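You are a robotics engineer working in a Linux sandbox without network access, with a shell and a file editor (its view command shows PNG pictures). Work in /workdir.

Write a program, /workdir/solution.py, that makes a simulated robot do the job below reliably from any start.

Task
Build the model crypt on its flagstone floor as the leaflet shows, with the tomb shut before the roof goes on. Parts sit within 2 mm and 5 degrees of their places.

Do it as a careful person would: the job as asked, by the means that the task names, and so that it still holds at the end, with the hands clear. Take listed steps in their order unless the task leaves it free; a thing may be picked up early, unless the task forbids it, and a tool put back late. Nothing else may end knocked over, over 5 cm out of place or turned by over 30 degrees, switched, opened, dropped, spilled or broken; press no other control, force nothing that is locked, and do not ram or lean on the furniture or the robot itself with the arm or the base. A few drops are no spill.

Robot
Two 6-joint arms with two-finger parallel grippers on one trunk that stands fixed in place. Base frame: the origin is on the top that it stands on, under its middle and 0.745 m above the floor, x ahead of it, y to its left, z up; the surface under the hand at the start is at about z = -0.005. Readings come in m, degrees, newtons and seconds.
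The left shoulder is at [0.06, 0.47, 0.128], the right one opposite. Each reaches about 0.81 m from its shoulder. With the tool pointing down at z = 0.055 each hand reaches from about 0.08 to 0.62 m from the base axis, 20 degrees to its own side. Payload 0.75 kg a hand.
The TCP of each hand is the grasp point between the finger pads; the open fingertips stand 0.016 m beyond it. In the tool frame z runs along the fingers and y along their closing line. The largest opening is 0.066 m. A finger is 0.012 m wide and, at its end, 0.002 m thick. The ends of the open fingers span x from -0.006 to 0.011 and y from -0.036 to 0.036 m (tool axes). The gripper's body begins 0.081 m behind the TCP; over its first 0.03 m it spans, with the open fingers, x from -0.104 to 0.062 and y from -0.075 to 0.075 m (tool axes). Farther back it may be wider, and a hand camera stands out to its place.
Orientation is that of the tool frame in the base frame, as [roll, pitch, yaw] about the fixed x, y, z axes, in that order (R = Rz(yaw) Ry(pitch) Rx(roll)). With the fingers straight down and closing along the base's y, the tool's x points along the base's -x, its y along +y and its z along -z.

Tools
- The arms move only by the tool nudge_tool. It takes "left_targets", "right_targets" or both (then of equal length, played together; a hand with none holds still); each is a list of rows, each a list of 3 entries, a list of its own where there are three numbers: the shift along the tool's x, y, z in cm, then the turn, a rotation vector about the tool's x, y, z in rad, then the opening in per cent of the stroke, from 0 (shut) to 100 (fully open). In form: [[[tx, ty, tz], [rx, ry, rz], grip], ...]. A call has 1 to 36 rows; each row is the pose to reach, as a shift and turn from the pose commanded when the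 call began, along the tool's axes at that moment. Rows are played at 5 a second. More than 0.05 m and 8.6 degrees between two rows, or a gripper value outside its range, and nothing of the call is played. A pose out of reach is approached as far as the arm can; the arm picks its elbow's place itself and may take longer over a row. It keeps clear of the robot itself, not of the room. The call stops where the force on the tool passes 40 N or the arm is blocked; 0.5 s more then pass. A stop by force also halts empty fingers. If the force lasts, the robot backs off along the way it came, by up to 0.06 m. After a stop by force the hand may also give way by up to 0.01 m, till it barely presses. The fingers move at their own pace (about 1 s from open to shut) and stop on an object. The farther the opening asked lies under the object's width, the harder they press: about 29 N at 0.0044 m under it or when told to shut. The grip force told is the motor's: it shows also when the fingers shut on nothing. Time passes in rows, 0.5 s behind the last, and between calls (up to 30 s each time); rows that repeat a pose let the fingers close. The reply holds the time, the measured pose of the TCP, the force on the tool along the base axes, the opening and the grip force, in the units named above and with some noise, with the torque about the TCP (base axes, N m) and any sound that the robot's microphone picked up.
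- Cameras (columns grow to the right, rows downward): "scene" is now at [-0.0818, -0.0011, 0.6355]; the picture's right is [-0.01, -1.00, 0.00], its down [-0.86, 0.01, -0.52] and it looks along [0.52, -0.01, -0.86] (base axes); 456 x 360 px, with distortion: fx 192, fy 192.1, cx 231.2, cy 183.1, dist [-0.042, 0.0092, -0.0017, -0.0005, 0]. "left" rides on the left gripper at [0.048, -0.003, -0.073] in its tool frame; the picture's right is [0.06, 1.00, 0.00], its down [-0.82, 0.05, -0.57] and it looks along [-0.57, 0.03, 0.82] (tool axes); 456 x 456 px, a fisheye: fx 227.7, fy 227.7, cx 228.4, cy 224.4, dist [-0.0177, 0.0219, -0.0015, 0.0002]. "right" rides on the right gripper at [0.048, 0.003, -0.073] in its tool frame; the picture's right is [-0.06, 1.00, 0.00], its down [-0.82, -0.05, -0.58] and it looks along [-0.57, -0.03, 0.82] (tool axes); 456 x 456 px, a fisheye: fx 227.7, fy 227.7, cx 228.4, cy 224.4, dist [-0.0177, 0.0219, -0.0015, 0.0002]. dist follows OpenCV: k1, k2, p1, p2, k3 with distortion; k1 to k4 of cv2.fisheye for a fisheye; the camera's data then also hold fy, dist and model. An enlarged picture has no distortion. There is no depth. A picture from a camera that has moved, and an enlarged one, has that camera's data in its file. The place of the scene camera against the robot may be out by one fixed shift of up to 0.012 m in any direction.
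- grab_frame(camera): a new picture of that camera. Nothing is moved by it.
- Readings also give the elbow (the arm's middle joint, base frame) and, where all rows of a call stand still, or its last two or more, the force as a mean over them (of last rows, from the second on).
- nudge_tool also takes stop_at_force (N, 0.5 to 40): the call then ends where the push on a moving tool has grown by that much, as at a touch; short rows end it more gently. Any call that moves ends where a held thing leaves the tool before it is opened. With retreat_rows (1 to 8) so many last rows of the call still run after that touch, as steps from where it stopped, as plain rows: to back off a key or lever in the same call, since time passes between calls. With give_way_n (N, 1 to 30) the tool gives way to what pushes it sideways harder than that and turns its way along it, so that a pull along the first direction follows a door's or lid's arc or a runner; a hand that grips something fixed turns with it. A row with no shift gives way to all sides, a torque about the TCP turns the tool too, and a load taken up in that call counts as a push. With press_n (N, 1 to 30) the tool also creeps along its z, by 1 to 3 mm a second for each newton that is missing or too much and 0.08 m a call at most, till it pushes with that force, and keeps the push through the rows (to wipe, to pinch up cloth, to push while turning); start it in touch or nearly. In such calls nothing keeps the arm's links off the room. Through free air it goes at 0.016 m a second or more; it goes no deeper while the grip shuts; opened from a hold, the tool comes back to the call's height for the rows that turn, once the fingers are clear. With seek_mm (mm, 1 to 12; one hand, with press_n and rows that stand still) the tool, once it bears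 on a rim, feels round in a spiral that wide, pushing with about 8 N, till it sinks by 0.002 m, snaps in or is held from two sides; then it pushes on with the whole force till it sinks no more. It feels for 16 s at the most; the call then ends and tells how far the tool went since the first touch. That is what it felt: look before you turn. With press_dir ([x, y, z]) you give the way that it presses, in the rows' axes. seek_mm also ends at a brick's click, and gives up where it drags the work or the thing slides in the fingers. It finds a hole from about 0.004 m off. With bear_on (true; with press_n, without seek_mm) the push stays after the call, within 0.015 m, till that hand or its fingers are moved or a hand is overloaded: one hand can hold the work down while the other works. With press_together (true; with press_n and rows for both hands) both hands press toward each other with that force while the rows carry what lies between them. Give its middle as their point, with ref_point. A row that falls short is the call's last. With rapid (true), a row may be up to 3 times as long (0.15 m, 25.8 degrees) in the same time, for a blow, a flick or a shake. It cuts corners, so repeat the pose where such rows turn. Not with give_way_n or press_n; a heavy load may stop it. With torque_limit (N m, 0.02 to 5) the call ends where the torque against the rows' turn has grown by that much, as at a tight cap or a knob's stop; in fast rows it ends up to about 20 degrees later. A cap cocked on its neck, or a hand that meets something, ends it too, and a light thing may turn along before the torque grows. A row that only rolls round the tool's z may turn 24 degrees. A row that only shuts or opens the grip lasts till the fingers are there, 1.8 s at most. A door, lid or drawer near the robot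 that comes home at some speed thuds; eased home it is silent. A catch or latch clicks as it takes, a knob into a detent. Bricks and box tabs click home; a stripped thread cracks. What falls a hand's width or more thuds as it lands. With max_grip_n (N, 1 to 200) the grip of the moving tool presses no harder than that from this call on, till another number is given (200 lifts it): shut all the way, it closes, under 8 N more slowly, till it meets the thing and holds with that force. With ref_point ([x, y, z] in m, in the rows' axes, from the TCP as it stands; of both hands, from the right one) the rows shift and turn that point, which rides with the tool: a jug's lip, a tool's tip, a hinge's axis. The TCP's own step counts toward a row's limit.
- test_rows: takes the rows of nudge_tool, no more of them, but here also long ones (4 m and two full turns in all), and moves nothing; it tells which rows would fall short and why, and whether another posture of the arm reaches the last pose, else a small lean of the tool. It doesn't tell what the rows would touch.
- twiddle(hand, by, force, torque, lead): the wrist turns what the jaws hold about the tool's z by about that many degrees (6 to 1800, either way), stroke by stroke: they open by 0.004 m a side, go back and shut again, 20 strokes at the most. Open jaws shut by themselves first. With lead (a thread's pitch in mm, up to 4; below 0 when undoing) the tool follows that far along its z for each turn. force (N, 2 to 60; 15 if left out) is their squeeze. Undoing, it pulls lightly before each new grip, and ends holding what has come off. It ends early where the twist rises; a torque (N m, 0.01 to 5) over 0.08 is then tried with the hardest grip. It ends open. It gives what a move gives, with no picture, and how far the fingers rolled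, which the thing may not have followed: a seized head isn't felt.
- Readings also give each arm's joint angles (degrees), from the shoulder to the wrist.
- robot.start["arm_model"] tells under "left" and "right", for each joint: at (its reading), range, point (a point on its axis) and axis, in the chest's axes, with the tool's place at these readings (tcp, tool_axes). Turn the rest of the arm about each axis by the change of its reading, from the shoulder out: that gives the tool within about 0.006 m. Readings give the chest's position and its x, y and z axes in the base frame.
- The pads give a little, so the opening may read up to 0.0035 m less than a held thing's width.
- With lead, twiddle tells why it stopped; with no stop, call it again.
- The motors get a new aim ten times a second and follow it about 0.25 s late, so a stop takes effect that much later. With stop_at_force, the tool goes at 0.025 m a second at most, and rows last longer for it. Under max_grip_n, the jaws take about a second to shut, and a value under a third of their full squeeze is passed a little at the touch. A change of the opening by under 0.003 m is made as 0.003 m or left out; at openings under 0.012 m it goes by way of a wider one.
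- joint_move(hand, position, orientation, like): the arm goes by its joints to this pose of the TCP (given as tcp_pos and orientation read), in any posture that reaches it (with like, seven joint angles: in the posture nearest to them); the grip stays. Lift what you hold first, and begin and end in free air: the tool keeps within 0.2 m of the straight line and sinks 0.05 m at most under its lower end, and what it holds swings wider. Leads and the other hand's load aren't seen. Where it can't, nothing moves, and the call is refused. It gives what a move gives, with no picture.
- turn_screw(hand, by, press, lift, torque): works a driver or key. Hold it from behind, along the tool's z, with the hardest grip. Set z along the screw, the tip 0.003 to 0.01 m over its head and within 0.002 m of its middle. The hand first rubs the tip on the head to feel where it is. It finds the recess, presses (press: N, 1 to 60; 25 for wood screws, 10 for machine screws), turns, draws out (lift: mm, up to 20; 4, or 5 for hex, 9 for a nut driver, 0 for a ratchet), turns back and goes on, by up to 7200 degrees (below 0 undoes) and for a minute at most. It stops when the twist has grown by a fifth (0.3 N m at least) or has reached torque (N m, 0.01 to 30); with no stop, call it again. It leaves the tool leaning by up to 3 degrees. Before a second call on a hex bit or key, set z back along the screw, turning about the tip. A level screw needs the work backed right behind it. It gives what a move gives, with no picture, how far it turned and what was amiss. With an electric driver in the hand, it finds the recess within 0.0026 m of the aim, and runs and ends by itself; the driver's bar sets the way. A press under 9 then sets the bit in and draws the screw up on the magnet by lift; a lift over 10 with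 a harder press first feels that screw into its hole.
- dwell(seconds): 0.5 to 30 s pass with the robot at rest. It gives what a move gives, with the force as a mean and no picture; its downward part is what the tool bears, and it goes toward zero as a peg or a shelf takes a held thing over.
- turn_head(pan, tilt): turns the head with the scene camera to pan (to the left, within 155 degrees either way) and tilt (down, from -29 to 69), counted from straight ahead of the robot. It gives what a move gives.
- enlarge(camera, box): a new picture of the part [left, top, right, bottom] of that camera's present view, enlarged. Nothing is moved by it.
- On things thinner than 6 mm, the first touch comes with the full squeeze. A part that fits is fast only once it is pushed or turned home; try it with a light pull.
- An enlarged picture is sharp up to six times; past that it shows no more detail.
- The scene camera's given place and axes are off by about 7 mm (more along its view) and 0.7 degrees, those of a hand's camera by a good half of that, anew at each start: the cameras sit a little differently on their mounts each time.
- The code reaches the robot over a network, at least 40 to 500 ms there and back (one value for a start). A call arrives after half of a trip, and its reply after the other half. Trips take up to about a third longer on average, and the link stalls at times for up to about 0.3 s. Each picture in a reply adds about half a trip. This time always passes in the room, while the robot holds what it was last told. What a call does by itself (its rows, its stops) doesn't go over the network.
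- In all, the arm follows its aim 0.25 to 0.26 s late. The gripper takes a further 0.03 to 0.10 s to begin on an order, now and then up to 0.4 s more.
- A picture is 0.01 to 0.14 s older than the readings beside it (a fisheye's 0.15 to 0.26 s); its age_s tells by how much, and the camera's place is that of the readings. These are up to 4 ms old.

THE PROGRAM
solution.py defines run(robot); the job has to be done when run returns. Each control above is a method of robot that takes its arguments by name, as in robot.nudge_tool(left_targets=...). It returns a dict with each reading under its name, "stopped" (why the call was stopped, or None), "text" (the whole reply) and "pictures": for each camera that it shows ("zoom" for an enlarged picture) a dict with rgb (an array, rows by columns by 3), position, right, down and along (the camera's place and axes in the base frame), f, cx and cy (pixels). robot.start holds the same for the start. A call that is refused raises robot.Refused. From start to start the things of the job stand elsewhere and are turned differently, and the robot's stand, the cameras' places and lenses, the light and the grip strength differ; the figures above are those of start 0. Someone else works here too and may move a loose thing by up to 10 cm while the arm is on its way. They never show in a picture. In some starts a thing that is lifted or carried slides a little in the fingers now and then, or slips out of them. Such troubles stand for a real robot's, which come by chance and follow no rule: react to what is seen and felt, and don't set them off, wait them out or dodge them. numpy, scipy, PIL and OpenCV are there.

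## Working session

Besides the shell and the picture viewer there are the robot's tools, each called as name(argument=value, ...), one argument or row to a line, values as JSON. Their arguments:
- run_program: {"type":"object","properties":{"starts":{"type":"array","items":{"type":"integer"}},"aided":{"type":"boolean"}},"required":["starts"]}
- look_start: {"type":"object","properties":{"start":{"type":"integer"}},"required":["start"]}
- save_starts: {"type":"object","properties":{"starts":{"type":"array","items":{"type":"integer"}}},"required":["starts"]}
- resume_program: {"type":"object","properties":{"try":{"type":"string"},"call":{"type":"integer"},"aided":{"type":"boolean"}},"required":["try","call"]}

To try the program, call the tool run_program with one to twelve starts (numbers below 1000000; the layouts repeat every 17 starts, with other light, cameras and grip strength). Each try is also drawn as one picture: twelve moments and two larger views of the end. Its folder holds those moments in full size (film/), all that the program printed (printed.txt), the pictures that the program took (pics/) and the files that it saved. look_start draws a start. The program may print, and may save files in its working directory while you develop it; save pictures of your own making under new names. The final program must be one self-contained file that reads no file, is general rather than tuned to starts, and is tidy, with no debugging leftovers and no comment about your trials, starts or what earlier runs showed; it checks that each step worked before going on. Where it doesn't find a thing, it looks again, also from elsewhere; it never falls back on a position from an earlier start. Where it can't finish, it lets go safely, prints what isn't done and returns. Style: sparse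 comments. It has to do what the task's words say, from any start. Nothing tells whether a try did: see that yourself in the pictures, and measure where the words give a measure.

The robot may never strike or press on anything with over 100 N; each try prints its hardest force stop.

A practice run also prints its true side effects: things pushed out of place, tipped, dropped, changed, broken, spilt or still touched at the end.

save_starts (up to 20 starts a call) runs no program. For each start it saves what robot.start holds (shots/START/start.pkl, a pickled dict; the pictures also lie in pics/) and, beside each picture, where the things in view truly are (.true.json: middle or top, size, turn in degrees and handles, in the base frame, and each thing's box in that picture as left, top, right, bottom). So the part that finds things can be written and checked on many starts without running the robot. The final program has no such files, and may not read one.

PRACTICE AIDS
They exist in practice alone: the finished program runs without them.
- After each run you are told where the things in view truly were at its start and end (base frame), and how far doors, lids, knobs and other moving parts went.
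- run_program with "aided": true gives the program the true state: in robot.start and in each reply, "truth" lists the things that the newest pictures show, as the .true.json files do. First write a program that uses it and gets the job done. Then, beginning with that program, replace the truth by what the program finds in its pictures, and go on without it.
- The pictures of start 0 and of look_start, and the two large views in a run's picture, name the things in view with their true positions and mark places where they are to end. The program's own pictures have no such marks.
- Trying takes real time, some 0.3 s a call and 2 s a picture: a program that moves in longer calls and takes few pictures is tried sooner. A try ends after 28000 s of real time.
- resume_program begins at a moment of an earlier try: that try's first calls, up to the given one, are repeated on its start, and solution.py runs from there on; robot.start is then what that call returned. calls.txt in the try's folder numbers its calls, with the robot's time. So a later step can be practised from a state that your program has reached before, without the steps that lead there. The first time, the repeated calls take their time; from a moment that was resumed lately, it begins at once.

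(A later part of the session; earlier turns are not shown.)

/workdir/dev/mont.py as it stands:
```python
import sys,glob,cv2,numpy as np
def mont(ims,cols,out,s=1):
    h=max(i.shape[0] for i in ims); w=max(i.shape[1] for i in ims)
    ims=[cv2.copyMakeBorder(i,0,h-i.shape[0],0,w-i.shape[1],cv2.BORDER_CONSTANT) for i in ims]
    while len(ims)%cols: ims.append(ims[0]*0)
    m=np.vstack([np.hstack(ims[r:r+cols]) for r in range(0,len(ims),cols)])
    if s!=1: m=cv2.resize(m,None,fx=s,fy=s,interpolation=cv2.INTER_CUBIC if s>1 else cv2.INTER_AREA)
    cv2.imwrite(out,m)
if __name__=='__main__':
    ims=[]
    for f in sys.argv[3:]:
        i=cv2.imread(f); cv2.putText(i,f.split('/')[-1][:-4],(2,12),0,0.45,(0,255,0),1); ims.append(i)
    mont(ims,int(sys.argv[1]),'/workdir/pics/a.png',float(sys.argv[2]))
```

```bash
cd /workdir && sed -n 1,300p src/i_build.py
```

```text
# ---------------------------------------------------------------- the job

SLAB = 14 * MM


def ball(centre, radius):
    return centre + radius * unit(np.array(list(itertools.product((-1, 0, 1), repeat=3)), float))


def home(arm):
    """Aside, with the camera looking inward."""
    y = SHOULDER[arm.side][1]
    return pose((0.39, y, 0.22), rz(math.copysign(90, -y) * DEG) @ ry(math.pi))


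def best(fits, lead=0.0):
    """The best of the fits, the first being given a lead."""
    return max(fits, key=lambda fit: fit.score + lead * (fit is fits[0]))


def misfit(thing, T, ideal):
    """How far the thing at T is from the ideal pose: sideways and upward in mm, and in degrees."""
    ideal = thing.kind.nearest(ideal, T)
    shift = (apply(T, thing.shape.middle) - apply(ideal, thing.shape.middle)) / MM
    turn = delta(ideal, T)[3:] * (1, 1, thing.kind.fold != ROUND)
    return np.array([norm(shift[:2]), abs(shift[2]), norm(turn) / DEG])


class Builder:
    def __init__(self, robot):
        self.robot, self.bench, self.head = robot, Bench(), Head(robot)
        self.arms = [Arm(robot, side) for side in SHOULDER]
        self.overview, self.inspected = None, True

    # getting about

    def move(self, arm, T, opening=None):
        for other in self.arms:
            if other is not arm:
                self.park(other)
        arm.travel(route(arm, T, Terrain(self.bench, [arm.held])), opening=opening)
        arm.bias = np.zeros(6)

    def park(self, arm):
        if norm(arm.T[:3, 3] - home(arm)[:3, 3]) > 0.04:
            arm.travel(route(arm, home(arm), Terrain(self.bench, [arm.held])))
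        if arm.held:
            arm.held.T = arm.T @ arm.hold

    def look_at(self, arm, target, radius, distance, swing=0, tilt=20, roll=0):
        """Looks at the target with the hand's camera, tilted as near to tilt as the arm allows."""
        out = target - SHOULDER[arm.side]
        tilts = sorted(range(-40, 61, 5), key=lambda t: abs(t - tilt))
        turns = [rz(math.atan2(out[1], out[0]) + swing * DEG) @ ry((180 - t) * DEG) @ rz(roll * DEG) for t in tilts]
        poses = np.array([pose(target - R @ (arm.eye[:3, 3] + distance * unit((-0.3, 0, 0.95))), R) for R in turns])
        q = arm.joints(poses)
        room = np.minimum(q - LIMITS[0] - (0, 0, 20 * DEG, 0, 0, 0), LIMITS[1] - q).min(1)
        slack = Terrain(self.bench).slack(poses, STROKE, (0, 5, 5, 0))
        k = np.argmax(np.minimum(room, 0.05) + 20 * np.minimum(slack, 0.01))
        self.move(arm, shifted(poses[k], EZ * max(-slack[k], 0)), STROKE)
        return arm.look(ball(target, radius))

    # finding

    def survey(self):
        """Looks over the whole bench with the scene camera."""
        for arm in self.arms:
            self.park(arm)
        pts = np.mgrid[-0.01:0.65:0.02, -0.6:0.61:0.02, 0:1].reshape(3, -1).T
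        self.overview = Overview(self.head.look(pts[np.abs(pts[:, 1]) < 0.36 + pts[:, 0]]))
        if self.bench.things:
            self.bench.recheck(self.overview)
        else:
            self.head.fix = self.bench.set_up(self.overview)
        self.bench.look_for_missing(self.overview)
        note('survey', keep('survey', self.overview.view, self, None), {k.name: self.bench.missing(k) for k in PARTS + (WALL_RACK, PILLAR_RACK) if self.bench.missing(k)}, [(t.name, round(float(t.score), 2)) for t in self.bench.things if 0 < t.score < .45 and not t.goal])  #dev

    def arm_near(self, spot, swing):
        return self.arms[int(spot[1] < swing / 200)]

    def glance(self, spot, radius, distance, swing, roll=0):
        arm = self.arm_near(spot, swing)
        spot = np.r_[max(spot[0], 0.13 - abs(spot[1]) / 3), spot[1:]]
        view = self.look_at(arm, spot, radius, distance, swing, 5, roll)
        note('glance', spot / MM, keep('glance', view, self, arm))  #dev
        return Overview(view, self.overview, [(finger_shape(arm.width), arm.T)])

    def examine(self, spot, swing):
        self.bench.confirm([self.glance(spot, 0.07, 0.18, swing, swing + roll) for roll in (-115, 0, 115)])

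    def verify(self, swing):
        """Takes a close look at the parts that matched the scene's picture only weakly."""
        for thing in [t for t in self.bench.things if t.kind.holds and not t.certain and t.score < 0.46]:
            over = self.glance(thing.middle, thing.shape.radius + 0.025, 0.16, swing)
            try:
                self.identify(self.arm_near(thing.middle, swing), over.view, thing)
            except Trouble:
                self.bench.forget(thing)

    def hunt(self, swing):
        """Looks for missing parts with the hands' cameras, first where one was lost."""
        spots = [(x, y, MAT) for x in (0.14, 0.31, 0.48) for y in (-0.38, -0.19, 0, 0.19, 0.38)]
        spots = [np.array(p) for p in spots if p[0] > 0.2 or 0 < abs(p[1]) < 0.3] + [self.bench.floor.middle]
        lost = [np.r_[t.middle[:2], MAT + 0.03] for t in self.bench.lost if self.bench.missing(t.kind)]
        for spot in lost + sorted(spots, key=lambda p: norm(p - sum(lost[:1]))):
            if self.bench.complete:
                return
            suspects = self.bench.suspects(self.glance(spot, 0.14, 0.29, swing))
            for place in [thing.middle for thing in suspects[:1] if thing.score > 0.27] + lost:
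                if not self.bench.complete:
                    self.examine(place, swing)
            lost = []

    def calibrate(self, arm):
        """Learns where the hand truly is by looking at the floor from several sides."""
        floor, rng = self.bench.floor.T, np.random.default_rng(0)
        shape = self.bench.crypt()
        tiles = [pose((i * 19.6 * MM, j * 19.4 * MM, 0)) for i, j in itertools.product((-1, 0, 1), repeat=2)]
        for angles in ((0, 20, 0), (-15, 30, 70), (10, 30, 150), (15, 30, -70), (0, 45, -10),
                       (0, 10, 40), (-10, 35, -40), (20, 25, 20)):
            view = self.look_at(arm, floor[:3, 3], 0.13, 0.25 if arm.sightings else 0.28, *angles)
            sights, L = [(view, self.cover(arm, *self.bench.built))], compact(arm.uncertainty(floor[:3, 3]))
            starts = [moved(floor, 0.7 * L @ rng.normal(size=6)) for _ in range(30 if len(arm.sightings) < 2 else 6)]
            fit = best([Fit(shape, T, L / 2, sights) for T in [floor] + starts])
            fit = best([Fit(shape, fit.T @ tile, spread(5, 2), sights, False) for tile in tiles])
            note('cal', arm.side, fit.score, delta(floor, fit.T) / U)  #dev
            if fit.score > 0.42:
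                arm.learn(view, fit.T, floor, fit.L)
            if arm.calibrated:
                return arm.find_tips()
        raise Trouble("the %s hand does not see the floor" % arm.side)

    # measuring

    def cover(self, arm, *subjects):
        if arm.held:
            arm.held.T = arm.T @ arm.hold
        return self.bench.cover(*subjects) + [(finger_shape(arm.width), arm.T, 0.7 * MM)]

    def sight(self, arm, view, thing, T, L):
        """Fits the thing near T; L is the spread about its middle."""
        L = carried(L, -T[:3, :3] @ thing.shape.middle)
        return Fit(thing.shape, T, L, [(view, self.cover(arm, thing))], even=True)

    def either_way(self, arm, view, thing, T, L, lead=0.01):
        """The better fit of the thing near T and of its twin; lines that aren't its own count against each."""
        fits = [self.sight(arm, view, thing, T @ twin, L) for twin in thing.kind.twins(T)]
        for fit in fits:
            fit.score *= purity(view, thing, fit.T, self.cover(arm, thing))
        return best(fits, lead)

    def identify(self, arm, view, thing):
        """Measures a loose part afresh, which may lean or lie the other way round."""
        kind, flat = thing.kind, spread((3.5, 3.5, 1.5), (0.3, 0.3, 3))
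        fits, starts = [], [thing.T]
        for shifts in (np.array(circle(5, 0, n=4) + [0 * EX]), ball(0, 10)):
            fits += [self.sight(arm, view, thing, shifted(kind.levelled(thing.T), d * MM), flat) for d in shifts]
            fit = self.either_way(arm, view, thing, kind.levelled(best(fits).T), flat)
            starts.append(fit.T)
            if fit.score > 0.47:
                break
        first = fit.score  #dev
        if fit.score < 0.48 or np.abs(thing.T[2, :3]).max() < 0.99:
            axes = rz(math.atan2(*thing.T[1::-1, 2]) if abs(thing.T[2, 2]) < 0.99 else yaw_of(thing.T)).T[:2]
            starts += [kind.turned(thing.T, axis * angle * DEG) for axis in axes for angle in (-28, -14, 14, 28)]
        leaning = best([self.sight(arm, view, thing, T, spread(4, 6)) for T in starts])
        if leaning.score > fit.score + 0.06:
            fit = best([fit, self.either_way(arm, view, thing, leaning.T, spread(1.5, 3))], 0.04)
        note('identify', thing.name, first, leaning.score, fit.share, delta(thing.T, fit.T) / U, keep('identify', view, self, arm, thing, fit.T))  #dev
        if fit.score < 0.34 or fit.share < 0.2:
            self.bench.mistakes.append(thing)
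            raise Trouble("the %s is not where it was" % thing.name)
        thing.T, thing.certain = fit.T, True

    def check_neighbours(self, arm, view, thing):
        for other in self.bench.things:
            if other is not thing and not other.goal and other.kind not in (FLOOR, LEAFLET):
                if other.shape.distance(apply(inv(other.T), [thing.middle]))[0] < 0.05:
                    fit = self.sight(arm, view, other, other.T, spread(2.5, 1.5))
                    if fit.score > 0.42 and fit.share > 0.25:
                        other.T = fit.T

    def check_crypt(self, arm, view):
        """Measures where the floor stands with all that is built on it."""
        floor, shape, sights = self.bench.floor.T, self.bench.crypt(), [(view, self.cover(arm, *self.bench.built))]
        fit = Fit(shape, floor, compact(np.c_[spread(1, 0.3), arm.uncertainty(floor[:3, 3])]), sights)
        if min(fit.score, fit.sureness) < 0.45:
            fit = best([fit, Fit(shape, floor, spread((4, 4, 2), (0.4, 0.4, 2)), sights)], 0.05)
        note('  crypt', fit.score, fit.sureness, fit.n, delta(floor, fit.T) / U)  #dev
        if fit.n > 60:
            if fit.sureness < 0.27:
                raise Trouble("the floor is not where it was")
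            self.bench.move_floor(fit.T)

    def side_sights(self, arm):
        """The held part as another camera sees it across the fingers' pads, set true by the crypt."""
        def worth(viewer):
            eye = viewer.camera[:3, 3]
            shown = ~covered(eye, apply(thing.T, thing.shape.vertices), hand + self.cover(arm, thing))
            return shown.mean() * (0.2 + abs(unit(eye - thing.middle) @ arm.T[:3, 1]))

        thing, floor, hand = arm.held, self.bench.floor.T, [(HAND_BODY, arm.T, 4 * MM)]
        viewer = max([self.head] + [other for other in self.arms if not other.held], key=worth)
        view = viewer.look(ball((thing.middle + floor[:3, 3]) / 2, 0.085 if viewer is self.head else 0.11))
        if viewer is not self.head:
            hand.append((finger_shape(viewer.width), viewer.T, 2 * MM))
        sights = [(view, hand + self.cover(arm, *self.bench.built))]
        fit = Fit(self.bench.crypt(), floor, spread(3.5, 0.5), sights)
        note('  side', getattr(viewer, 'side', 'head'), worth(viewer), fit.score, delta(floor, fit.T) / U)  #dev
        view.T = floor @ inv(fit.T) @ view.T
        return [(view, hand + self.cover(arm, thing))] if fit.sureness > 0.37 else []

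    def check_hold(self, arm, view, more=()):
        """Measures how the part sits in the fingers."""
        def near(T, shift, turn):
            L = carried(spread((shift, 0.6, shift), (1.2, turn, 1.2), arm.T[:3, :3]), T[:3, 3] - pinch[:3, 3])
            return Fit(thing.shape, T, L, [(view, self.cover(arm, thing)), *more], even=True)

        thing, T, pinch = arm.held, arm.T @ arm.hold, arm.T @ pose(TIP - 4 * MM * EZ)
        fits = [near(T, 1, 1.5), near(T, 1, 6), near(T, 4, 6)]
        if fits[0].share < 0.2:
            return
        fit = best(fits, 0.08 if arm.width < SLAB and not more else 0.015)
        if fit.score < 0.42:
            slides = [pinch @ pose(EZ * z * MM, ry(a * DEG)) @ inv(pinch) for a in range(-75, 76, 15) for z in (0, 7)]
            fits += [near(slide @ T, 4, 6) for slide in slides]
            fit = best([fit] + [other for other in fits if other.n > 0.6 * fit.n], 0.06)
        note('  hold', fit.score, np.array([100 * f.score for f in fits[:3]]), fit.share, delta(arm.hold, inv(arm.T) @ fit.T) / U, *[keep('hold', v, self, arm, thing, fit.T) for v in [view] + [m[0] for m in more]])  #dev
        if fit.score < 0.26 or arm.width < 4 * MM:
            raise Trouble("the %s sits badly in the fingers" % thing.name)
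        thing.T, arm.hold = fit.T, inv(arm.T) @ fit.T

    def check_present(self, arm, view, thing):
        """A part is gone if the edges show that it should hide."""
        floor = self.bench.floor.T
        edges = Edges(view, self.bench.crypt(thing), floor, 3, self.cover(arm, *self.bench.built), 10000)
        hidden = edges.weight * covered(view.T[:3, 3], apply(floor, edges.marks[:, :3]), [(thing.shape, thing.T, -2 * MM)])
        if hidden @ edges.support(np.zeros(6), 1.0).max(1) > 0.38 * (hidden.sum() + 10):
            self.bench.forget(thing)
            self.inspected = False
            raise Trouble("the %s is gone from its place" % thing.name)

    def check_seated(self, arm, view, thing):
        """How much the picture speaks for (up to 1) or against (down to -1) a part sitting in its place."""
        ideal = thing.kind.nearest(self.bench.floor.T @ thing.goal.T, thing.T)
        snug = self.either_way(arm, view, thing, ideal, spread((0.7, 0.7, 0.25), (0.5, 0.5, 2)), 0.04)
        fit = best([snug, self.either_way(arm, view, thing, thing.T, spread(2, 3.5), 0.04)], 0.06)
        ray = unit(thing.middle - view.T[:3, 3])
        depth = (apply(fit.T, thing.shape.middle) - apply(ideal, thing.shape.middle)) @ ray
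        T = shifted(fit.T, -ray * np.clip(depth, -3 * MM, 3 * MM))  # one picture tells depth only roughly
        off = misfit(thing, T, ideal)
        note('  seated', thing.name, snug.score, fit.score, snug.share, off, depth / MM)  #dev
        if snug.share < 0.2:
            return 0
        if fit.score < 0.4:
            self.check_present(arm, view, thing)
        if fit.score > 0.3:
            thing.T = T
        fine = fit.score > 0.24 and np.all(off < np.array((1.6, 1.8, 4)) * (1 if thing.tries < 3 else 1.25))
        return snug.share if fine else -snug.share

    def inspect(self):
        """Looks over the crypt, from more sides where there is doubt, and takes misplaced parts for loose again."""
        centre, parts = apply(self.bench.floor.T, (0, 0, 0.04)), self.bench.built[1:]
        near, far = sorted(self.arms, key=lambda a: norm(a.T[:3, 3] - centre))
        verdicts = dict.fromkeys(parts, 0)
        for arm, swing in ((near, 0), (near, 25), (far, 0)):
            view = self.look_at(arm, centre, 0.115, 0.21, swing, 20 + swing / 2)
            self.check_crypt(arm, view)
            for thing in parts:
                verdicts[thing] += self.check_seated(arm, view, thing)
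            parts = [t for t in parts if verdicts[t] < 0]
            note('INSPECT', [t.name for t in parts], keep('inspect', view, self, arm))  #dev
            if not parts:
                break
        for thing in sorted(parts, key=lambda t: -GOALS.index(t.goal)):
            if verdicts[thing] < -0.5:
                print("The %s is out of its place." % thing.name)
                if not self.bench.locked(thing):
                    thing.goal = None
        self.inspected = True

    # handling

    def hover(self, arm, T, pts, within):
        """Brings the tool down onto T through free air, again until the points that ride with it land true."""
        for tries in range(7):
            aim = moved(T, arm.bias)
            above = shifted(aim, EZ * 2.5 * MM)
            arm.follow(arm.line(arm.T, above) + arm.line(above, aim), pace=0.006)
            miss = apply(arm.T, pts) - apply(T, pts)
            arm.bias -= delta(T, arm.T) * (0.3, 0.3, 0.5, 0.3, 0.3, 0.3)
            if norm(arm.bias[:3]) > 9 * MM:
                raise Trouble("something is in the hand's way")
            if norm(miss * (1, 1, 0.3)).max() < within * (1 + 0.12 * tries):
                break
        note('  hover', tries + 1, miss.mean(0) / MM, arm.bias / U)  #dev
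```

```bash
cd /workdir && sed -n 301,600p src/i_build.py
```

```text
    def lower(self, arm, T, bottom, give=4 * MM):
        """Sinks toward the height bottom over the tool pose T until the part bears; returns the height reached."""
        height = level = arm.T[2, 3] - T[2, 3]
        while level > bottom and height - level < give:
            level = max(min(level - 2 * MM, height - 8 * MM), bottom)
            arm.follow(arm.line(arm.T, moved(shifted(T, EZ * level), arm.bias)), pace=0.004)
            height = arm.T[2, 3] - T[2, 3]
            note('  lower', level / MM, delta(T, arm.T) / U)  #dev
        return height

    def pick(self, leg):
        """Takes hold of the part; returns False if a close look calls for another plan."""
        arm, thing, widths = leg.arm, leg.thing, np.array([leg.width])
        thing.T = leg.start
        planned = thing.T @ leg.G
        planned_tier = Terrain(self.bench, [thing]).tiers(planned[None], widths)[0]
        rise = np.clip(0.012 - Terrain(self.bench).slack(planned[None], STROKE, (0, 3, 3, 0))[0], 0.04, 0.1)
        if base_room(arm, planned[None], STROKE)[0] < 5 * MM:
            rise = 0.09
        self.move(arm, shifted(planned, EZ * rise), STROKE)
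        view = arm.look(ball(thing.middle, thing.shape.radius + 0.015))
        self.identify(arm, view, thing)
        if leg.goal and not thing.tries and np.all(misfit(thing, thing.T, leg.end) < (3, 3, 5)):
            thing.goal, thing.tries = leg.goal, 1
            self.inspect()
            return False
        self.check_neighbours(arm, view, thing)
        T = thing.T @ leg.G
        tier, change = Terrain(self.bench, [thing]).tiers(T[None], widths)[0], delta(planned, T)
        if tier > max(planned_tier, 1) or norm(change[3:]) > 10 * DEG or not np.isfinite(strain(arm, T[None], widths)[0]):
            return False
        above = shifted(T, EZ * (arm.T[2, 3] - T[2, 3] - 5 * MM))
        clear = apply(thing.T, thing.shape.vertices)[:, 2].max() - apply(T, TIP)[2] + 3 * MM
        near = shifted(T, EZ * (clear + 4 * MM)) if tier else T
        arm.travel(arm.line(arm.T, above) + arm.line(above, near), pace=0.012, wait=2,
                   opening=min(leg.width + 2 * TIERS[tier][0], STROKE))
        if tier:
            self.hover(arm, shifted(T, EZ * clear), TIP[None], 1.1 * MM)
            arm.follow(arm.line(arm.T, moved(T, arm.bias)), pace=0.006)
        view = arm.look(ball(thing.middle, thing.shape.radius))
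        fit = self.sight(arm, view, thing, thing.T, spread(1, (0.3, 0.3, 0.8)))
        note('  down', tier, fit.score, delta(thing.T, fit.T) / U, delta(T, arm.T) / U)  #dev
        if fit.score < 0.28:
            raise Trouble("the %s is not between the fingers" % thing.name)
        if norm((fit.T @ leg.G - arm.T)[:3, 3]) > 1.8 * MM:
            self.hover(arm, fit.T @ leg.G, TIP[None], 1.4 * MM)
        error = delta(pose(TIP), inv(arm.T) @ fit.T @ leg.G @ pose(TIP))
        arm.grip(0, 4)
        note('  grip', arm.width / MM, error / U)  #dev
        if not -4.5 * MM < arm.width - leg.width < 1.5 * MM:
            self.bench.mistakes += [thing] * (arm.width < 4 * MM)
            arm.grip(min(max(arm.width, leg.width) + 6 * MM, STROKE))
            raise Trouble("the fingers did not close on the " + thing.name)
        arm.held, arm.hold = thing, moved(pose(TIP), error * (1, 0, 1, 0, 1, 0)) @ pose(-TIP) @ inv(leg.G)
        return True

    def look_below(self, arm, end):
        shape = arm.held.shape
        return arm.look(np.r_[apply(arm.T @ arm.hold, shape.vertices), ball(end[:3, 3], shape.radius + 0.025)])

    def guided(self, goal, thing):
        """The goal's pose, shifted and turned toward the parts that take the thing."""
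        floor = self.bench.floor.T
        ideal = thing.kind.nearest(floor @ goal.T, thing.T)
        meant, found = [], []
        for host in (t for t in self.bench.things if t.goal in goal.hosts):
            place = host.kind.nearest(floor @ host.goal.T, host.T)
            pts = [(0, 0, 0.056)] if host.kind is PILLAR else apply(inv(place), ball(ideal[:3, 3], 0.02))
            meant += list(apply(place, pts))
            found += list(apply(host.T, pts))
        if not meant:
            return ideal
        a, b = meant - np.mean(meant, 0), found - np.mean(found, 0)
        turn = np.cross(a, b)[:, 2].sum() / (np.sum(a[:, :2] ** 2) + 1e-9)
        return moved(ideal, 0.7 * np.r_[(np.mean(found, 0) - np.mean(meant, 0))[:2], 0, 0, 0, turn])

    def take_aim(self, arm, goal, hosts=()):
        """The tool pose that seats the held part, and how far above their seat the part's corners are."""
        thing = arm.held
        view = self.look_below(arm, self.bench.floor.T @ goal.T)
        self.check_crypt(arm, view)
        self.check_hold(arm, view, self.side_sights(arm))
        for host in self.bench.built:
            if host.goal in hosts and self.check_seated(arm, view, host) < -0.35 and not self.inspected:
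                raise Trouble("the %s may be out of its place" % host.name)
        end = self.guided(goal, thing)
        T = end @ inv(arm.hold)
        if Terrain(self.bench, [thing]).slack(T[None], arm.width + MM, (0, 0, 0, 0))[0] < -3 * MM:
            raise Trouble("the %s slid too far in the fingers" % thing.name)
        return T, (apply(thing.T, thing.shape.vertices) - apply(end, thing.shape.vertices))[:, 2]

    def seat(self, arm, goal):
        """Pushes on as long as the part sinks, and tells whether it got home."""
        last, stalls = np.inf, 0
        while True:
            T, heights = self.take_aim(arm, goal)
            top, astray = heights.max(), delta(T, arm.T)[:2]
            note('  seat', top / MM, heights.mean() / MM, delta(T, arm.T) / U)  #dev
            stalls, last = stalls + (top > last - MM), min(top, last)
            if heights.mean() < (1.3 + 0.45 * stalls) * MM and top < 2.8 * MM:
                self.lower(arm, T, -3.5 * MM)
                return True
            inside = top < max(goal.entry - 5 * MM, 2.8 * MM)
            if top > goal.entry - np.clip(norm(astray), 0.4 * MM, 1.2 * MM) or stalls > 2 * inside:
                return False
            arm.bias[:2] -= bool(stalls) * np.clip(astray, -MM, MM)
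            self.lower(arm, T, max(top - (30 if inside else 7) * MM, -5 * MM), (4 + 3 * stalls) * MM)

    def insert(self, arm, goal, end):
        thing = arm.held
        self.move(arm, shifted(end @ inv(arm.hold), EZ * (goal.entry + 0.012)))
        foot = thing.shape.vertices[thing.shape.vertices[:, 2] < thing.shape.low[2] + MM]
        inward = unit((SHOULDER[arm.side] - end[:3, 3]) * (1, 1, 0))
        for attempt in range(12):
            T, _ = self.take_aim(arm, goal, goal.hosts)
            around = rz(2.4 * attempt) @ EX * 0.7 * MM * math.sqrt(max(attempt - 1, 0))
            self.hover(arm, shifted(T, around + EZ * (goal.entry + 2 * MM)), apply(arm.hold, foot), 0.85 * MM)
            self.inspected = False
            # In one quick stroke the part is in before the arm can stray; a pressed arm gives way outward.
            stroke = MM * inward + EZ * (T[2, 3] + goal.entry - 6.5 * MM - arm.T[2, 3])
            arm.follow([arm.joints(moved(shifted(arm.T, stroke), arm.bias))])
            if self.seat(arm, goal):
                note('INSERTED', thing.name, attempt + 1)  #dev
                return
            arm.rise(T[2, 3] + goal.entry + 8 * MM - arm.T[2, 3], 0.004)
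        raise Trouble("the %s does not go in" % thing.name)

    def release(self, arm):
        thing, T = arm.held, arm.T
        thing.T = T @ arm.hold
        tier = Terrain(self.bench, [thing]).tiers(shifted(T, 2 * MM * EZ)[None], np.array([arm.width + MM]))[0]
        arm.follow([arm.q], rest=0)
        arm.held = None
        arm.grip(min(arm.width + MM + 2 * TIERS[min(tier, 2)][0], STROKE), 3)
        arm.rise(0.045)

    def set_down(self, arm, T, rise):
        """Lowers the part onto the bench, which it should meet at the tool pose T."""
        end = T @ arm.hold
        self.move(arm, shifted(T, rise * EZ))
        with contextlib.suppress(Trouble):
            self.check_hold(arm, self.look_below(arm, end))
        T = end @ inv(arm.hold)
        if self.lower(arm, T, 8 * MM) < 12 * MM:
            self.lower(arm, T, -5 * MM, 2.5 * MM)
        self.release(arm)

    def carry_out(self, leg):
        arm, thing = leg.arm, leg.thing
        note('LEG', arm.side, thing.name, 'to', leg.goal and leg.goal.T[:3, 3] / MM, leg.cost, np.arccos(-np.array([(X @ leg.G)[2, 2] for X in (leg.start, leg.end)]).clip(-1, 1)) / DEG)  #dev
        if not self.pick(leg):
            return
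        if self.bench.on_floor(thing):
            thing.goal, self.inspected = None, False
            arm.rise(0.06, 0.005)
        mishap(self, leg)  #dev
        if not leg.goal:
            return self.set_down(arm, leg.end @ inv(arm.hold), 0.015)
        self.insert(arm, leg.goal, leg.end)
        thing.goal, thing.tries = leg.goal, thing.tries + 1
        self.release(arm)
        view = arm.look(ball(thing.middle, thing.shape.radius + 0.025))
        self.check_crypt(arm, view)
        seated = self.check_seated(arm, view, thing)
        keep('seated', view, self, arm, thing, thing.T)  #dev
        if seated <= 0:
            self.inspect()

    # recovering

    def withdraw(self, arm):
        """Gets the hand off the work, and finds out whether it still holds its part."""
        if arm.halt:
            arm.back_off()
        elif arm.held and arm.T[2, 3] < 0.15:
            arm.rise(0.15 - arm.T[2, 3], 0.006)
        if arm.held:
            arm.grip(0, 5)
            arm.held.goal, arm.held.T = None, arm.T @ arm.hold
            if arm.width < 4 * MM:
                print("The %s slipped out." % arm.held.name)
                self.bench.forget(arm.held)
                arm.held, self.inspected = None, False

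    def put_away(self, arm):
        """Puts what the hand holds down in a free place."""
        terrain = Terrain(self.bench, [arm.held])
        places = stopovers(arm.held.kind, [arm], terrain)
        tools = np.concatenate([place.poses for place in places]) @ inv(arm.hold)
        widths = np.full(len(tools), arm.width)
        cost = strain(arm, tools, widths) + 4 * tools[:, 2, 2] + 4.0 ** terrain.tiers(tools, widths)
        cost += np.repeat([place.extra for place in places], arm.held.kind.fold)
        self.set_down(arm, tools[cost.argmin()], 0.03)

    def take_stock(self, setbacks):
        for arm in self.arms:
            self.withdraw(arm)
        self.survey()
        for arm in self.arms:
            if arm.held:
                self.put_away(arm)
        for arm in self.arms[::-1]:
            if setbacks % 5 == 4:
                arm.unlearn()
            if not arm.calibrated:
                self.calibrate(arm)
        swing = (0, 25, -25)[setbacks // 2 % 3]
        self.verify(swing)
        self.hunt(swing)
        if not self.inspected:
            self.inspect()

    # the whole

    def open_goals(self):
        done = [t.goal for t in self.bench.things]
        return [goal for goal in GOALS if goal not in done]

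    def advance(self):
        """Makes one move of the leaflet's first unfinished step."""
        todo = self.open_goals()
        if not self.inspected and (not todo or todo[0].name == "roof"):
            return self.inspect()
        goals = [goal for step in STEPS for goal in step if todo[0] in step and goal in todo]
        leg = next_leg(self.bench, self.arms, goals)
        if leg.frees and not leg.frees.certain:
            self.bench.forget(leg.frees)
            self.bench.mistakes.append(leg.frees)
            return self.examine(leg.frees.middle, 0)
        try:
            self.carry_out(leg)
        except Trouble:
            self.bench.failures.append(((leg.end if leg.arm.held else leg.start) @ leg.G, 4 if leg.arm.halt == SHORT else 0.7))
            raise

    def build(self):
        fewest, setbacks, idle, upset = len(GOALS), 0, 0, True
        while idle < 30 and setbacks < 14 and (self.open_goals() or not self.inspected):
            idle += 1
            try:
                if upset:
                    self.take_stock(setbacks)
                    upset = False
                checkpoint(self)  #dev
                self.advance()
            except (Trouble, self.robot.Refused, ValueError, cv2.error) as trouble:
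                if not isinstance(trouble, Trouble): import traceback; print(traceback.format_exc())  #dev
                print("Looking again:", trouble)
                setbacks, upset = setbacks + 1, True
            if len(self.open_goals()) < fewest:
                fewest, setbacks, idle = len(self.open_goals()), 0, 0
                if self.bench.complete:
                    self.bench.lost = []

    def finish(self):
        for arm in 2 * self.arms:
            with contextlib.suppress(Trouble, self.robot.Refused):
                self.withdraw(arm)
                if arm.held:
                    self.put_away(arm)
                self.park(arm)


def run(robot):
    builder = Builder(robot)
    builder = resumed(builder, robot)  #dev
    try:
        builder.build()
    finally:
        builder.finish()
    left = builder.open_goals()
    print("Not done: " + ", ".join(goal.name for goal in left) if left else "The crypt is built.")
```

```bash
cd /workdir && cat dev/d5.py && echo ------- && cat dev/d6.py && echo ------ && cat dev/d4.py && echo ----- && cat dev/J.txt && echo ---- && cat dev/t6.py && cat dev/ed.py && cat dev/sm.sh dev/lg.sh
```

```text
from d2 import *
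import lib
lib.note=lambda *a:None
CASES=[('038_start124',99,(101,102,103),'window wall',(418,-42,40)),('036_start120',76,(78,79,80),'plain wall',(451,13,51)),('031_start123',1,(2,3,4),'lid',(421,74,35)),('033_start128',1,(2,3,4),'lid',(439.5,267,35)),('032_start119',1,(2,3,4),'lid',(425,8,31))]
def truth(c):
    run,ks,K,name,p=c; f=f'true_{run}_{K[0]}.npy'
    if os.path.exists(f): return np.load(f)
    S=[setup(run,k,ks) for k in K]; B=S[0][0].bench; sh=shape_of(name); kind=KINDS.get(name,WALL)
    if not B.missing(kind): B.things.remove(B.of(kind)[-1])
    cover=B.cover(); F=[Fit(sh,pose(np.array(p)*MM,R)@pose(-sh.middle),carried(spread(4,10),-R@sh.middle),[(S[0][2].view,cover)]) for R in Rotation.random(500,random_state=1).as_matrix()]
    F=sorted(F,key=lambda f:-f.score*f.share)[:25]
    F=[Fit(sh,f.T,spread(3,5),[(s[2].view,cover) for s in S]) for f in F]; T=max(F,key=lambda f:f.score).T; np.save(f,T); return T
def near(kind,A,T): return min(norm(apply(A,kind.shape.vertices)-apply(T@tw@U_,kind.shape.vertices)).mean()/MM for U_ in kind.turns for tw in [np.eye(4)]+([kind.twin] if kind.twin is not None else []))
def one(c):
    run,ks,K,name,p=c; T=truth(c); kind=KINDS.get(name,WALL); out=[f'{run} {name} {(apply(T,kind.shape.middle)/MM).round()}']
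    for k in K:
        b,A,o=setup(run,k,ks); B=b.bench
        if not B.missing(kind): B.things.remove(B.of(kind)[-1])
        B.account(o); G=[]; og=o.guesses
        def g(*a): r=og(*a); G.extend(r); return r
        o.guesses=g; C=B.candidates(o,[kind],True); cover=B.cover()
        for t,f in C: t.score=o.merit(t,f,cover)*purity(o.view,t,t.T,cover)
        C.sort(key=lambda c:-c[0].score); d=[near(kind,t.T,T) for t,f in C]
        tr=[(round(f.score,2),round(o.hues(t.shape,t.T,cover),2),round(o.merit(t,f,cover),2),round(purity(o.view,t,t.T,cover),2)) for t,f in B.try_on(o,B.wanted(kind)[0] if hasattr(B,'wanted') else kind,T)]
        out.append(f' k{k} guess {min([near(kind,X,T) for X in G]+[99]):.0f}/{len(G)} cand {[(i,round(float(x)),round(float(C[i][0].score),2)) for i,x in enumerate(d) if x<7][:2]} top {C[0][0].score:.2f} true {np.array(tr).ravel()}')
    print('\n'.join(out),flush=True)
    return draw(o.view,[(shape_of(name),T)],1)
if __name__=='__main__': show(Pool(2).map(one,CASES,1),5,s=.7)
-------
from d5 import *
ims=[]
for c in (CASES[0],CASES[2]):
    run,ks,K,name,p=c; T=truth(c); kind=KINDS.get(name,WALL)
    for k in K[1:]:
        b,A,o=setup(run,k,ks); B=b.bench
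        if not B.missing(kind): B.things.remove(B.of(kind)[-1])
        B.account(o); G=o.guesses(kind.shape,orientations(kind,True),B.free_pixels(o),24,.04)
        sc=list(o.levels)[0]; m=o.levels[sc]; print(sc,m.shape)
        up=lambda x:cv2.resize((np.clip(x,0,1)*255).astype(np.uint8),(456,456),interpolation=cv2.INTER_NEAREST)
        uv,w=o.view.lines; L=np.zeros((456,456,3),np.uint8); L[uv[:,1],uv[:,0]]=(w[:,None]*255*np.where(o.known[uv[:,1],uv[:,0]][:,None]>0,(1,0,0),(1,1,1)))
        ims+=[draw(o.view,[(kind.shape,X) for X in G[:2]],1),up(np.stack([m[:3].max(0),m[3:6].max(0),m[6:8].max(0)],-1)),up(np.stack([m[8],m[16],m[9]],-1)),L]
show(ims,4,s=.7)
------
from d2 import *
import lib
lib.note=lambda *a:None
def one(a):
    run,ks,K,name,true=a; kind=KINDS[name]; t0=time.time()
    S=[setup(run,k,ks) for k in K]; B=S[0][0].bench
    if not B.missing(kind): B.things.remove(B.of(kind)[-1])
    sus=B.confirm([s[2] for s in S])
    good=[norm(t.middle/MM-true)<7 for t in sus]
    r=sorted(sus,key=lambda t:-t.score)
    rest=[t for t in r if norm(t.middle-r[0].middle)>4*MM or misfit(t,t.T,r[0].T)[2]>15]
    print(run[-3:],K,'%.0fs'%(time.time()-t0),''.join('X' if g and t.score>.33 else 'x' if g else '.' for g,t in zip(good,sus)),[('%.2f'%t.score,(t.middle/MM).round()) for t in r[:1]+rest[:2]],flush=True)
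    return draw(S[0][2].view,[(t.shape,t.T) for t in r[:1]],1)
J=[('027_start119',18,(19,20,21),'lid',(430,12,35)),('027_start128',18,(19,24,31),'lid',(446,262,38)),('027_start123',145,(141,142,143),'lid',(421,75,35)),('027_start123',145,(146,147,148),'lid',(421,75,35)),('027_start123',145,(144,147,143),'lid',(421,75,35)),('027_start128',18,(21,25,26),'lid',(446,262,38))]
if __name__=='__main__':
    show(Pool(2).map(one,eval(sys.argv[1]) if sys.argv[1:] else J,1),4)
-----
[('031_start123',1,(2,3,4),'lid',(421,74,35)),('031_start123',1,(5,6,7),'lid',(421,74,35)),('032_start119',1,(2,3,4),'lid',(425,8,31)),('032_start119',1,(5,6,7),'lid',(425,8,31)),('033_start128',1,(2,3,4),'lid',(446,262,38)),('033_start128',1,(5,6,7),'lid',(446,262,38))]
----
from cp import *
from kv import *
import lib
lib.keep=lambda *a: ''
def builder_of(run,k):
    d=kload(run,k); b=Builder.__new__(Builder); b.bench=Bench(); b.robot=FakeRobot(); b.arms=[Arm(b.robot,s) for s in SHOULDER]; lib.DEV['b']=b
    b.bench.mat,b.bench.mat_half=d['mat']; s=None
    for n,T,sub,pl in d['things']:
        t=Thing(KINDS.get(n,WALL),T); t.name,t.shape,t.goal=n,shape_of(n),pl or None; b.bench.things.append(t)
        if sub: s=t
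    for t in b.bench.built[1:]: t.goal=min([g for g in GOALS if g.name==t.name],key=lambda g:norm((b.bench.floor.T@g.T-t.T)[:3,3]))
    class A: held=None; T=d['tool']; width=d['width']
    return b,A,d['v'],s,d
if __name__=='__main__':
  for run in sys.argv[1:]:
    for l in open(f'/workdir/runs/{run}/printed.txt'):
        if ' identify ' in l and float(l.split('[')[0].split()[-3])<.5:
            print('OLD',l.strip()); b,A,v,s,d=builder_of(run,int(l.split()[-1][1:])); t0=time.time()
            try: b.identify(A,v,s)
            except Trouble as e: print(e)
import glob
def _p(p): return glob.glob('/workdir/src/'+p+'*.py')[0] if '/' not in p and '.' not in p else p
def sub(p,a,b):
    p=_p(p); s=open(p).read(); assert a in s,(p,a); open(p,'w').write(s.replace(a,b))
def span(p,a,z,b):
    p=_p(p); s=open(p).read(); i=s.index(a); j=s.index(z,i) if z else len(s); open(p,'w').write(s[:i]+b+s[j:])
#!/bin/bash
# sm.sh runprefix : summary of anything unusual
for d in /workdir/runs/$1*; do echo "== $(basename $d)"; grep 'MISHAP\|LEG.*None\|INSERTED.* [2-9]$\|INSERTED.* 1[0-9]$\|Looking\|INSPECT \[.[a-z]\|survey\|hunt\|tight\|gone\|out of\|slipped\|Error\|Not done\|is built' $d/printed.txt | cut -c1-150; done
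#!/bin/bash
# lg.sh run from to
awk -v a=$2 -v b=$3 '$1+0>=a && $1+0<=b' /workdir/runs/$1/printed.txt | grep -v neighbour | cut -c1-${4:-120}
```

```bash
cd /workdir && ls runs | tail -30 && cat dev/lib.py && cat dev/kv.py && cat dev/mishap.py
```

```text
025_start107
025_start110
025_start111
025_start113
025_start117
025_start118
026_start110
027_start119
027_start123
027_start128
027_start130
028_start123
029_start123
030_start123
031_start123
032_start119
033_start128
034_start128
035_start123
036_start120
036_start132
036_start134
037_start121
037_start122
037_start124
037_start125
038_start121
038_start122
038_start124
038_start125
import os; os.environ["OMP_NUM_THREADS"]=os.environ["OPENBLAS_NUM_THREADS"]="1"
import glob,pickle,sys,time
for _f in sorted(glob.glob('/workdir/src/*.py')): exec(compile(open(_f).read(),_f,'exec'))
np.set_printoptions(linewidth=200,suppress=True,precision=2)
from mont import mont
def load(p): return pickle.load(open(glob.glob(p)[0],'rb'))
def save(rgb,name='a',s=1):
    if s!=1: rgb=cv2.resize(rgb,None,fx=s,fy=s,interpolation=cv2.INTER_CUBIC if s>1 else cv2.INTER_AREA)
    cv2.imwrite(f'/workdir/pics/{name}.png',rgb[...,::-1] if rgb.ndim==3 else rgb)
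def draw(view,items,s=2,cover=(),img=None,crop=None,gain=1):
    im=cv2.resize(np.clip(view.rgb*float(gain),0,255).astype(np.uint8),None,fx=s,fy=s,interpolation=cv2.INTER_CUBIC) if img is None else img
    allp=[]
    for k,(sh,T) in enumerate(items):
        eye=view.T[:3,3]
        m=sh.seen(apply(inv(T),eye),2.5*norm(T[:3,3]-eye)/view.f); pts=apply(T,m[:,:3])
        for o,P,g in cover: pts=pts[~o.hides(apply(inv(P),eye),apply(inv(P),pts),g)]
        uv=(view.project(pts)+.5)*s-.5; allp.append(uv)
        for u,v in uv.round().astype(int):
            if 0<=u<im.shape[1] and 0<=v<im.shape[0]: im[v:v+2,u:u+2]=[(255,0,0),(0,255,0),(255,0,255),(255,255,0)][k%4]
    if crop:
        p=np.concatenate(allp); c=((p.min(0)+p.max(0))/2-crop/2).astype(int); c=np.clip(c,0,np.maximum(np.array(im.shape[1::-1])-crop,0))
        im=im[c[1]:c[1]+crop,c[0]:c[0]+crop]
    return np.ascontiguousarray(im)
def show(ims,cols,name='a',s=1): mont([np.ascontiguousarray(i[...,::-1]) for i in ims],cols,f'/workdir/pics/{name}.png',s)
def rd(r,h): return pose(r[h+'_tcp_pos'],Rotation.from_euler('xyz',r[h+'_orientation'],degrees=True).as_matrix())
def bundle(build,par,free,obs,iters=(3,2,1.5,1,1,.8),prior=1.5):
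    """obs: list of [T,L,sights]; estimates par[free]."""
    import copy
    p0=dict(par)
    for blur in iters:
        sh=build(**par); alts=[build(**dict(par,**{k:par[k]+0.01})) for k in free]
        E0=np.array(sh.edges); H=np.eye(len(free))/prior**2; b=np.array([p0[k]-par[k] for k in free])/prior**2; back=[]
        for o in obs:
            T,L,sights=o; A=0; B=0
            for v,cover in sights:
                e=Edges(v,sh,T,int(3*blur+2),cover,3000)
                if e.n<8: continue
                P=e.marks[:,:3]; d=E0[:,3:6]-E0[:,:3]; t=np.clip(np.einsum('nek,ek->ne',P[:,None]-E0[:,:3],d)/np.sum(d*d,1),0,1)
                i=norm(E0[:,:3]+t[...,None]*d-P[:,None]).argmin(1); t=t[np.arange(e.n),i][:,None]
                Jp=np.array([np.sum((((np.array(a.edges)-E0)[i,:3]*(1-t)+(np.array(a.edges)-E0)[i,3:6]*t)@T[:3,:3].T)*e.J[:,:3],1)/0.01 for a in alts]).T
                e.J=np.c_[e.J@L,Jp]; h,g=e.equations(np.zeros(e.J.shape[1]),blur); A=A+h/(2*blur)**2; B=B+g/(2*blur)**2
            n=L.shape[1]; K=np.linalg.inv(A[:n,:n]+np.eye(n))
            H+=A[n:,n:]-A[n:,:n]@K@A[:n,n:]; b+=B[n:]-A[n:,:n]@K@B[:n]; back.append((K,A[:n,n:],B[:n]))
        dp=np.linalg.solve(H,b)
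        for k,d in zip(free,dp): par[k]+=d
        for o,(K,C,B) in zip(obs,back): o[0]=moved(o[0],o[1]@K@(B-C@dp))
    sd=np.sqrt(np.diag(np.linalg.inv(H)))
    print(' '.join('%s=%.2f(%.2f)'%(k,par[k],s) for k,s in zip(free,sd)))
    return build(**par)
def mkview(d):
    v=View(dict(rgb=d['rgb'],f=d['f'],cx=d['c'][0],cy=d['c'][1],position=d['T'][:3,3],right=d['T'][:3,0],down=d['T'][:3,1],along=d['T'][:3,2])); v.q=d.get('q'); return v
U=np.r_[[MM]*3,[DEG]*3]
from lib import *
KINDS={k.name:k for k in PARTS+(FLOOR,LEAFLET,PILLAR_RACK,WALL_RACK)}
def shape_of(n): return WALL_SHAPES[n] if n in WALL_SHAPES else KINDS[n].shape
def kload(run,k):
    d=pickle.load(open(glob.glob(f'/workdir/runs/{run}/k{k:03d}.pkl')[0],'rb')); d['v']=mkview(d['view']); return d
def kdraw(d,s=2,lines=True):
    v=d['v']; items=[(shape_of(n),d['T'] if sub and d['T'] is not None else T) for n,T,sub,pl in d['things'] if n!='leaflet']
    cover=[(sh,T,-0.5*MM) for sh,T in items]
    if d['tool'] is not None: cover.append((finger_shape(d['width']),d['tool'],-.2*MM)); items.append(cover[-1][:2])
    return draw(v,items if lines else [],s,cover)
def subject(d): return [t for t in d['things'] if t[2]][0]
def kcover(d):
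    return [(shape_of(n),T,-1.5*MM if n in KINDS and KINDS[n].hollows else 0) for n,T,sub,pl in d['things'] if not sub]+[(finger_shape(d['width']),d['tool'],.7*MM)]
def kcrop(d,size=480,T=None,shape=None):
    v=d['v']; sh=shape or shape_of(subject(d)[0]); T=d['T'] if T is None else T
    uv=v.project(apply(T,sh.vertices)); s=size/(np.ptp(uv,axis=0).max()+40)
    im=draw(v,[(sh,T)],s,[(a,b,-.3*MM) for a,b,c in kcover(d)],crop=size)
    return np.pad(im,((0,size-im.shape[0]),(0,size-im.shape[1]),(0,0)))
if __name__=='__main__':
    run=sys.argv[1]; s=float(sys.argv[2]); cols=int(sys.argv[3])
    show([kdraw(kload(run,abs(int(k))),s,int(k)>0) for k in sys.argv[4:]],cols)
MIS={'rng':np.random.default_rng(),'seen':[],'n':0}
ODDS={'wall':.25,'pillar':.1,'tomb':.4,'well':.4,'lid':.5,'roof':.5,'battlement':.3,'brazier':.3}
def mishap(b,leg):
    rng,arm,t=MIS['rng'],leg.arm,leg.thing
    if not leg.goal or leg.goal in MIS['seen']: return
    MIS['seen'].append(leg.goal)
    if rng.random()>ODDS[t.kind.name]: return
    path=route(arm,shifted(leg.end@inv(arm.hold),EZ*(leg.goal.entry+.012)),Terrain(b.bench,[t]))
    k=int(rng.uniform(.15,.95)*len(path))
    arm.travel(path[:max(k-3,1)],rest=0)
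    note('MISHAP',t.name,apply(arm.tool(path[k])@arm.hold,t.shape.middle)/MM)
    arm.travel(path[max(k-3,1):k+1],opening=arm.width+5*MM,rest=3)
    raise Trouble('mishap')
```

```bash
cd /workdir/dev && cat d2.py && rm -f ../pics/a.png && time timeout 550 python3 d5.py
```

```text
from t6 import *
from multiprocessing import Pool
cv2.setNumThreads(1)
def setup(run,k,ks=None):
    b,A,v,s,d=builder_of(run,k)
    o=Overview(v,Overview(kload(run,ks)['v']),[(finger_shape(A.width),A.T)]) if ks else Overview(v)
    return b,A,o
def one(a):
    run,k,ks,name=a; kind=KINDS[name]
    b,A,o=setup(run,k,ks); B=b.bench
    if not B.missing(kind): B.things.remove(B.of(kind)[-1])
    t0=time.time(); B.look_for_missing(o)
    c=B.of(kind)[-1:] if not B.missing(kind) else sorted(B.hints,key=lambda t:-t.score)[:1]
    print(a,'%.0fs'%(time.time()-t0),'missing' if B.missing(kind) else 'FOUND',[('%.2f'%t.score,(t.middle/MM).round()) for t in c],flush=True)
    return draw(o.view,[(t.shape,t.T) for t in c],1,crop=456 if c and not ks else None)
if __name__=='__main__':
    J=eval(sys.argv[1])
    show(Pool(2).map(one,J,1),4)
038_start124 window wall [417. -42.  40.]
 k101 guess 36/43 cand [] top 0.18 true [0.63 0.24 0.12 0.88 0.56 0.23 0.11 0.77]
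 k102 guess 28/42 cand [] top 0.27 true [0.66 0.72 0.36 0.99 0.58 0.71 0.35 0.87]
 k103 guess 23/33 cand [] top 0.31 true [0.62 0.69 0.35 0.99 0.55 0.68 0.34 0.88]
036_start120 plain wall [451.  14.  51.]
 k78 guess 35/30 cand [] top 0.40 true [0.63 0.89 0.48 0.87 0.58 0.9  0.51 0.77]
 k79 guess 9/43 cand [(0, 0, 0.49), (1, 0, 0.49)] top 0.49 true [0.63 0.93 0.51 0.96 0.56 0.94 0.5  0.85]
 k80 guess 37/44 cand [] top 0.33 true [0.61 0.9  0.4  0.87 0.55 0.91 0.4  0.77]
033_start128 lid [439. 267.  35.]
 k2 guess 13/63 cand [(1, 6, 0.21)] top 0.31 true [0.61 0.69 0.38 0.89]
 k3 guess 10/61 cand [(0, 4, 0.44), (1, 6, 0.39)] top 0.44 true [0.66 0.79 0.44 0.98]
 k4 guess 33/68 cand [] top 0.15 true [0.59 0.13 0.07 0.86]
031_start123 lid [421.  75.  35.]
 k2 guess 25/69 cand [] top 0.18 true []
 k3 guess 23/70 cand [] top 0.14 true []
 k4 guess 23/58 cand [] top 0.14 true [0.53 0.57 0.28 0.73]
032_start119 lid [425.   8.  31.]
 k2 guess 14/32 cand [(0, 1, 0.51), (1, 1, 0.51)] top 0.51 true [0.64 0.91 0.51 1.  ]
 k3 guess 17/33 cand [(0, 6, 0.17)] top 0.17 true [0.58 0.67 0.2  1.  ]
 k4 guess 15/40 cand [(0, 0, 0.4), (1, 6, 0.24)] top 0.40 true [0.59 0.96 0.41 1.  ]
real	1m7.488s
user	1m37.402s
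sys	0m18.056s
```

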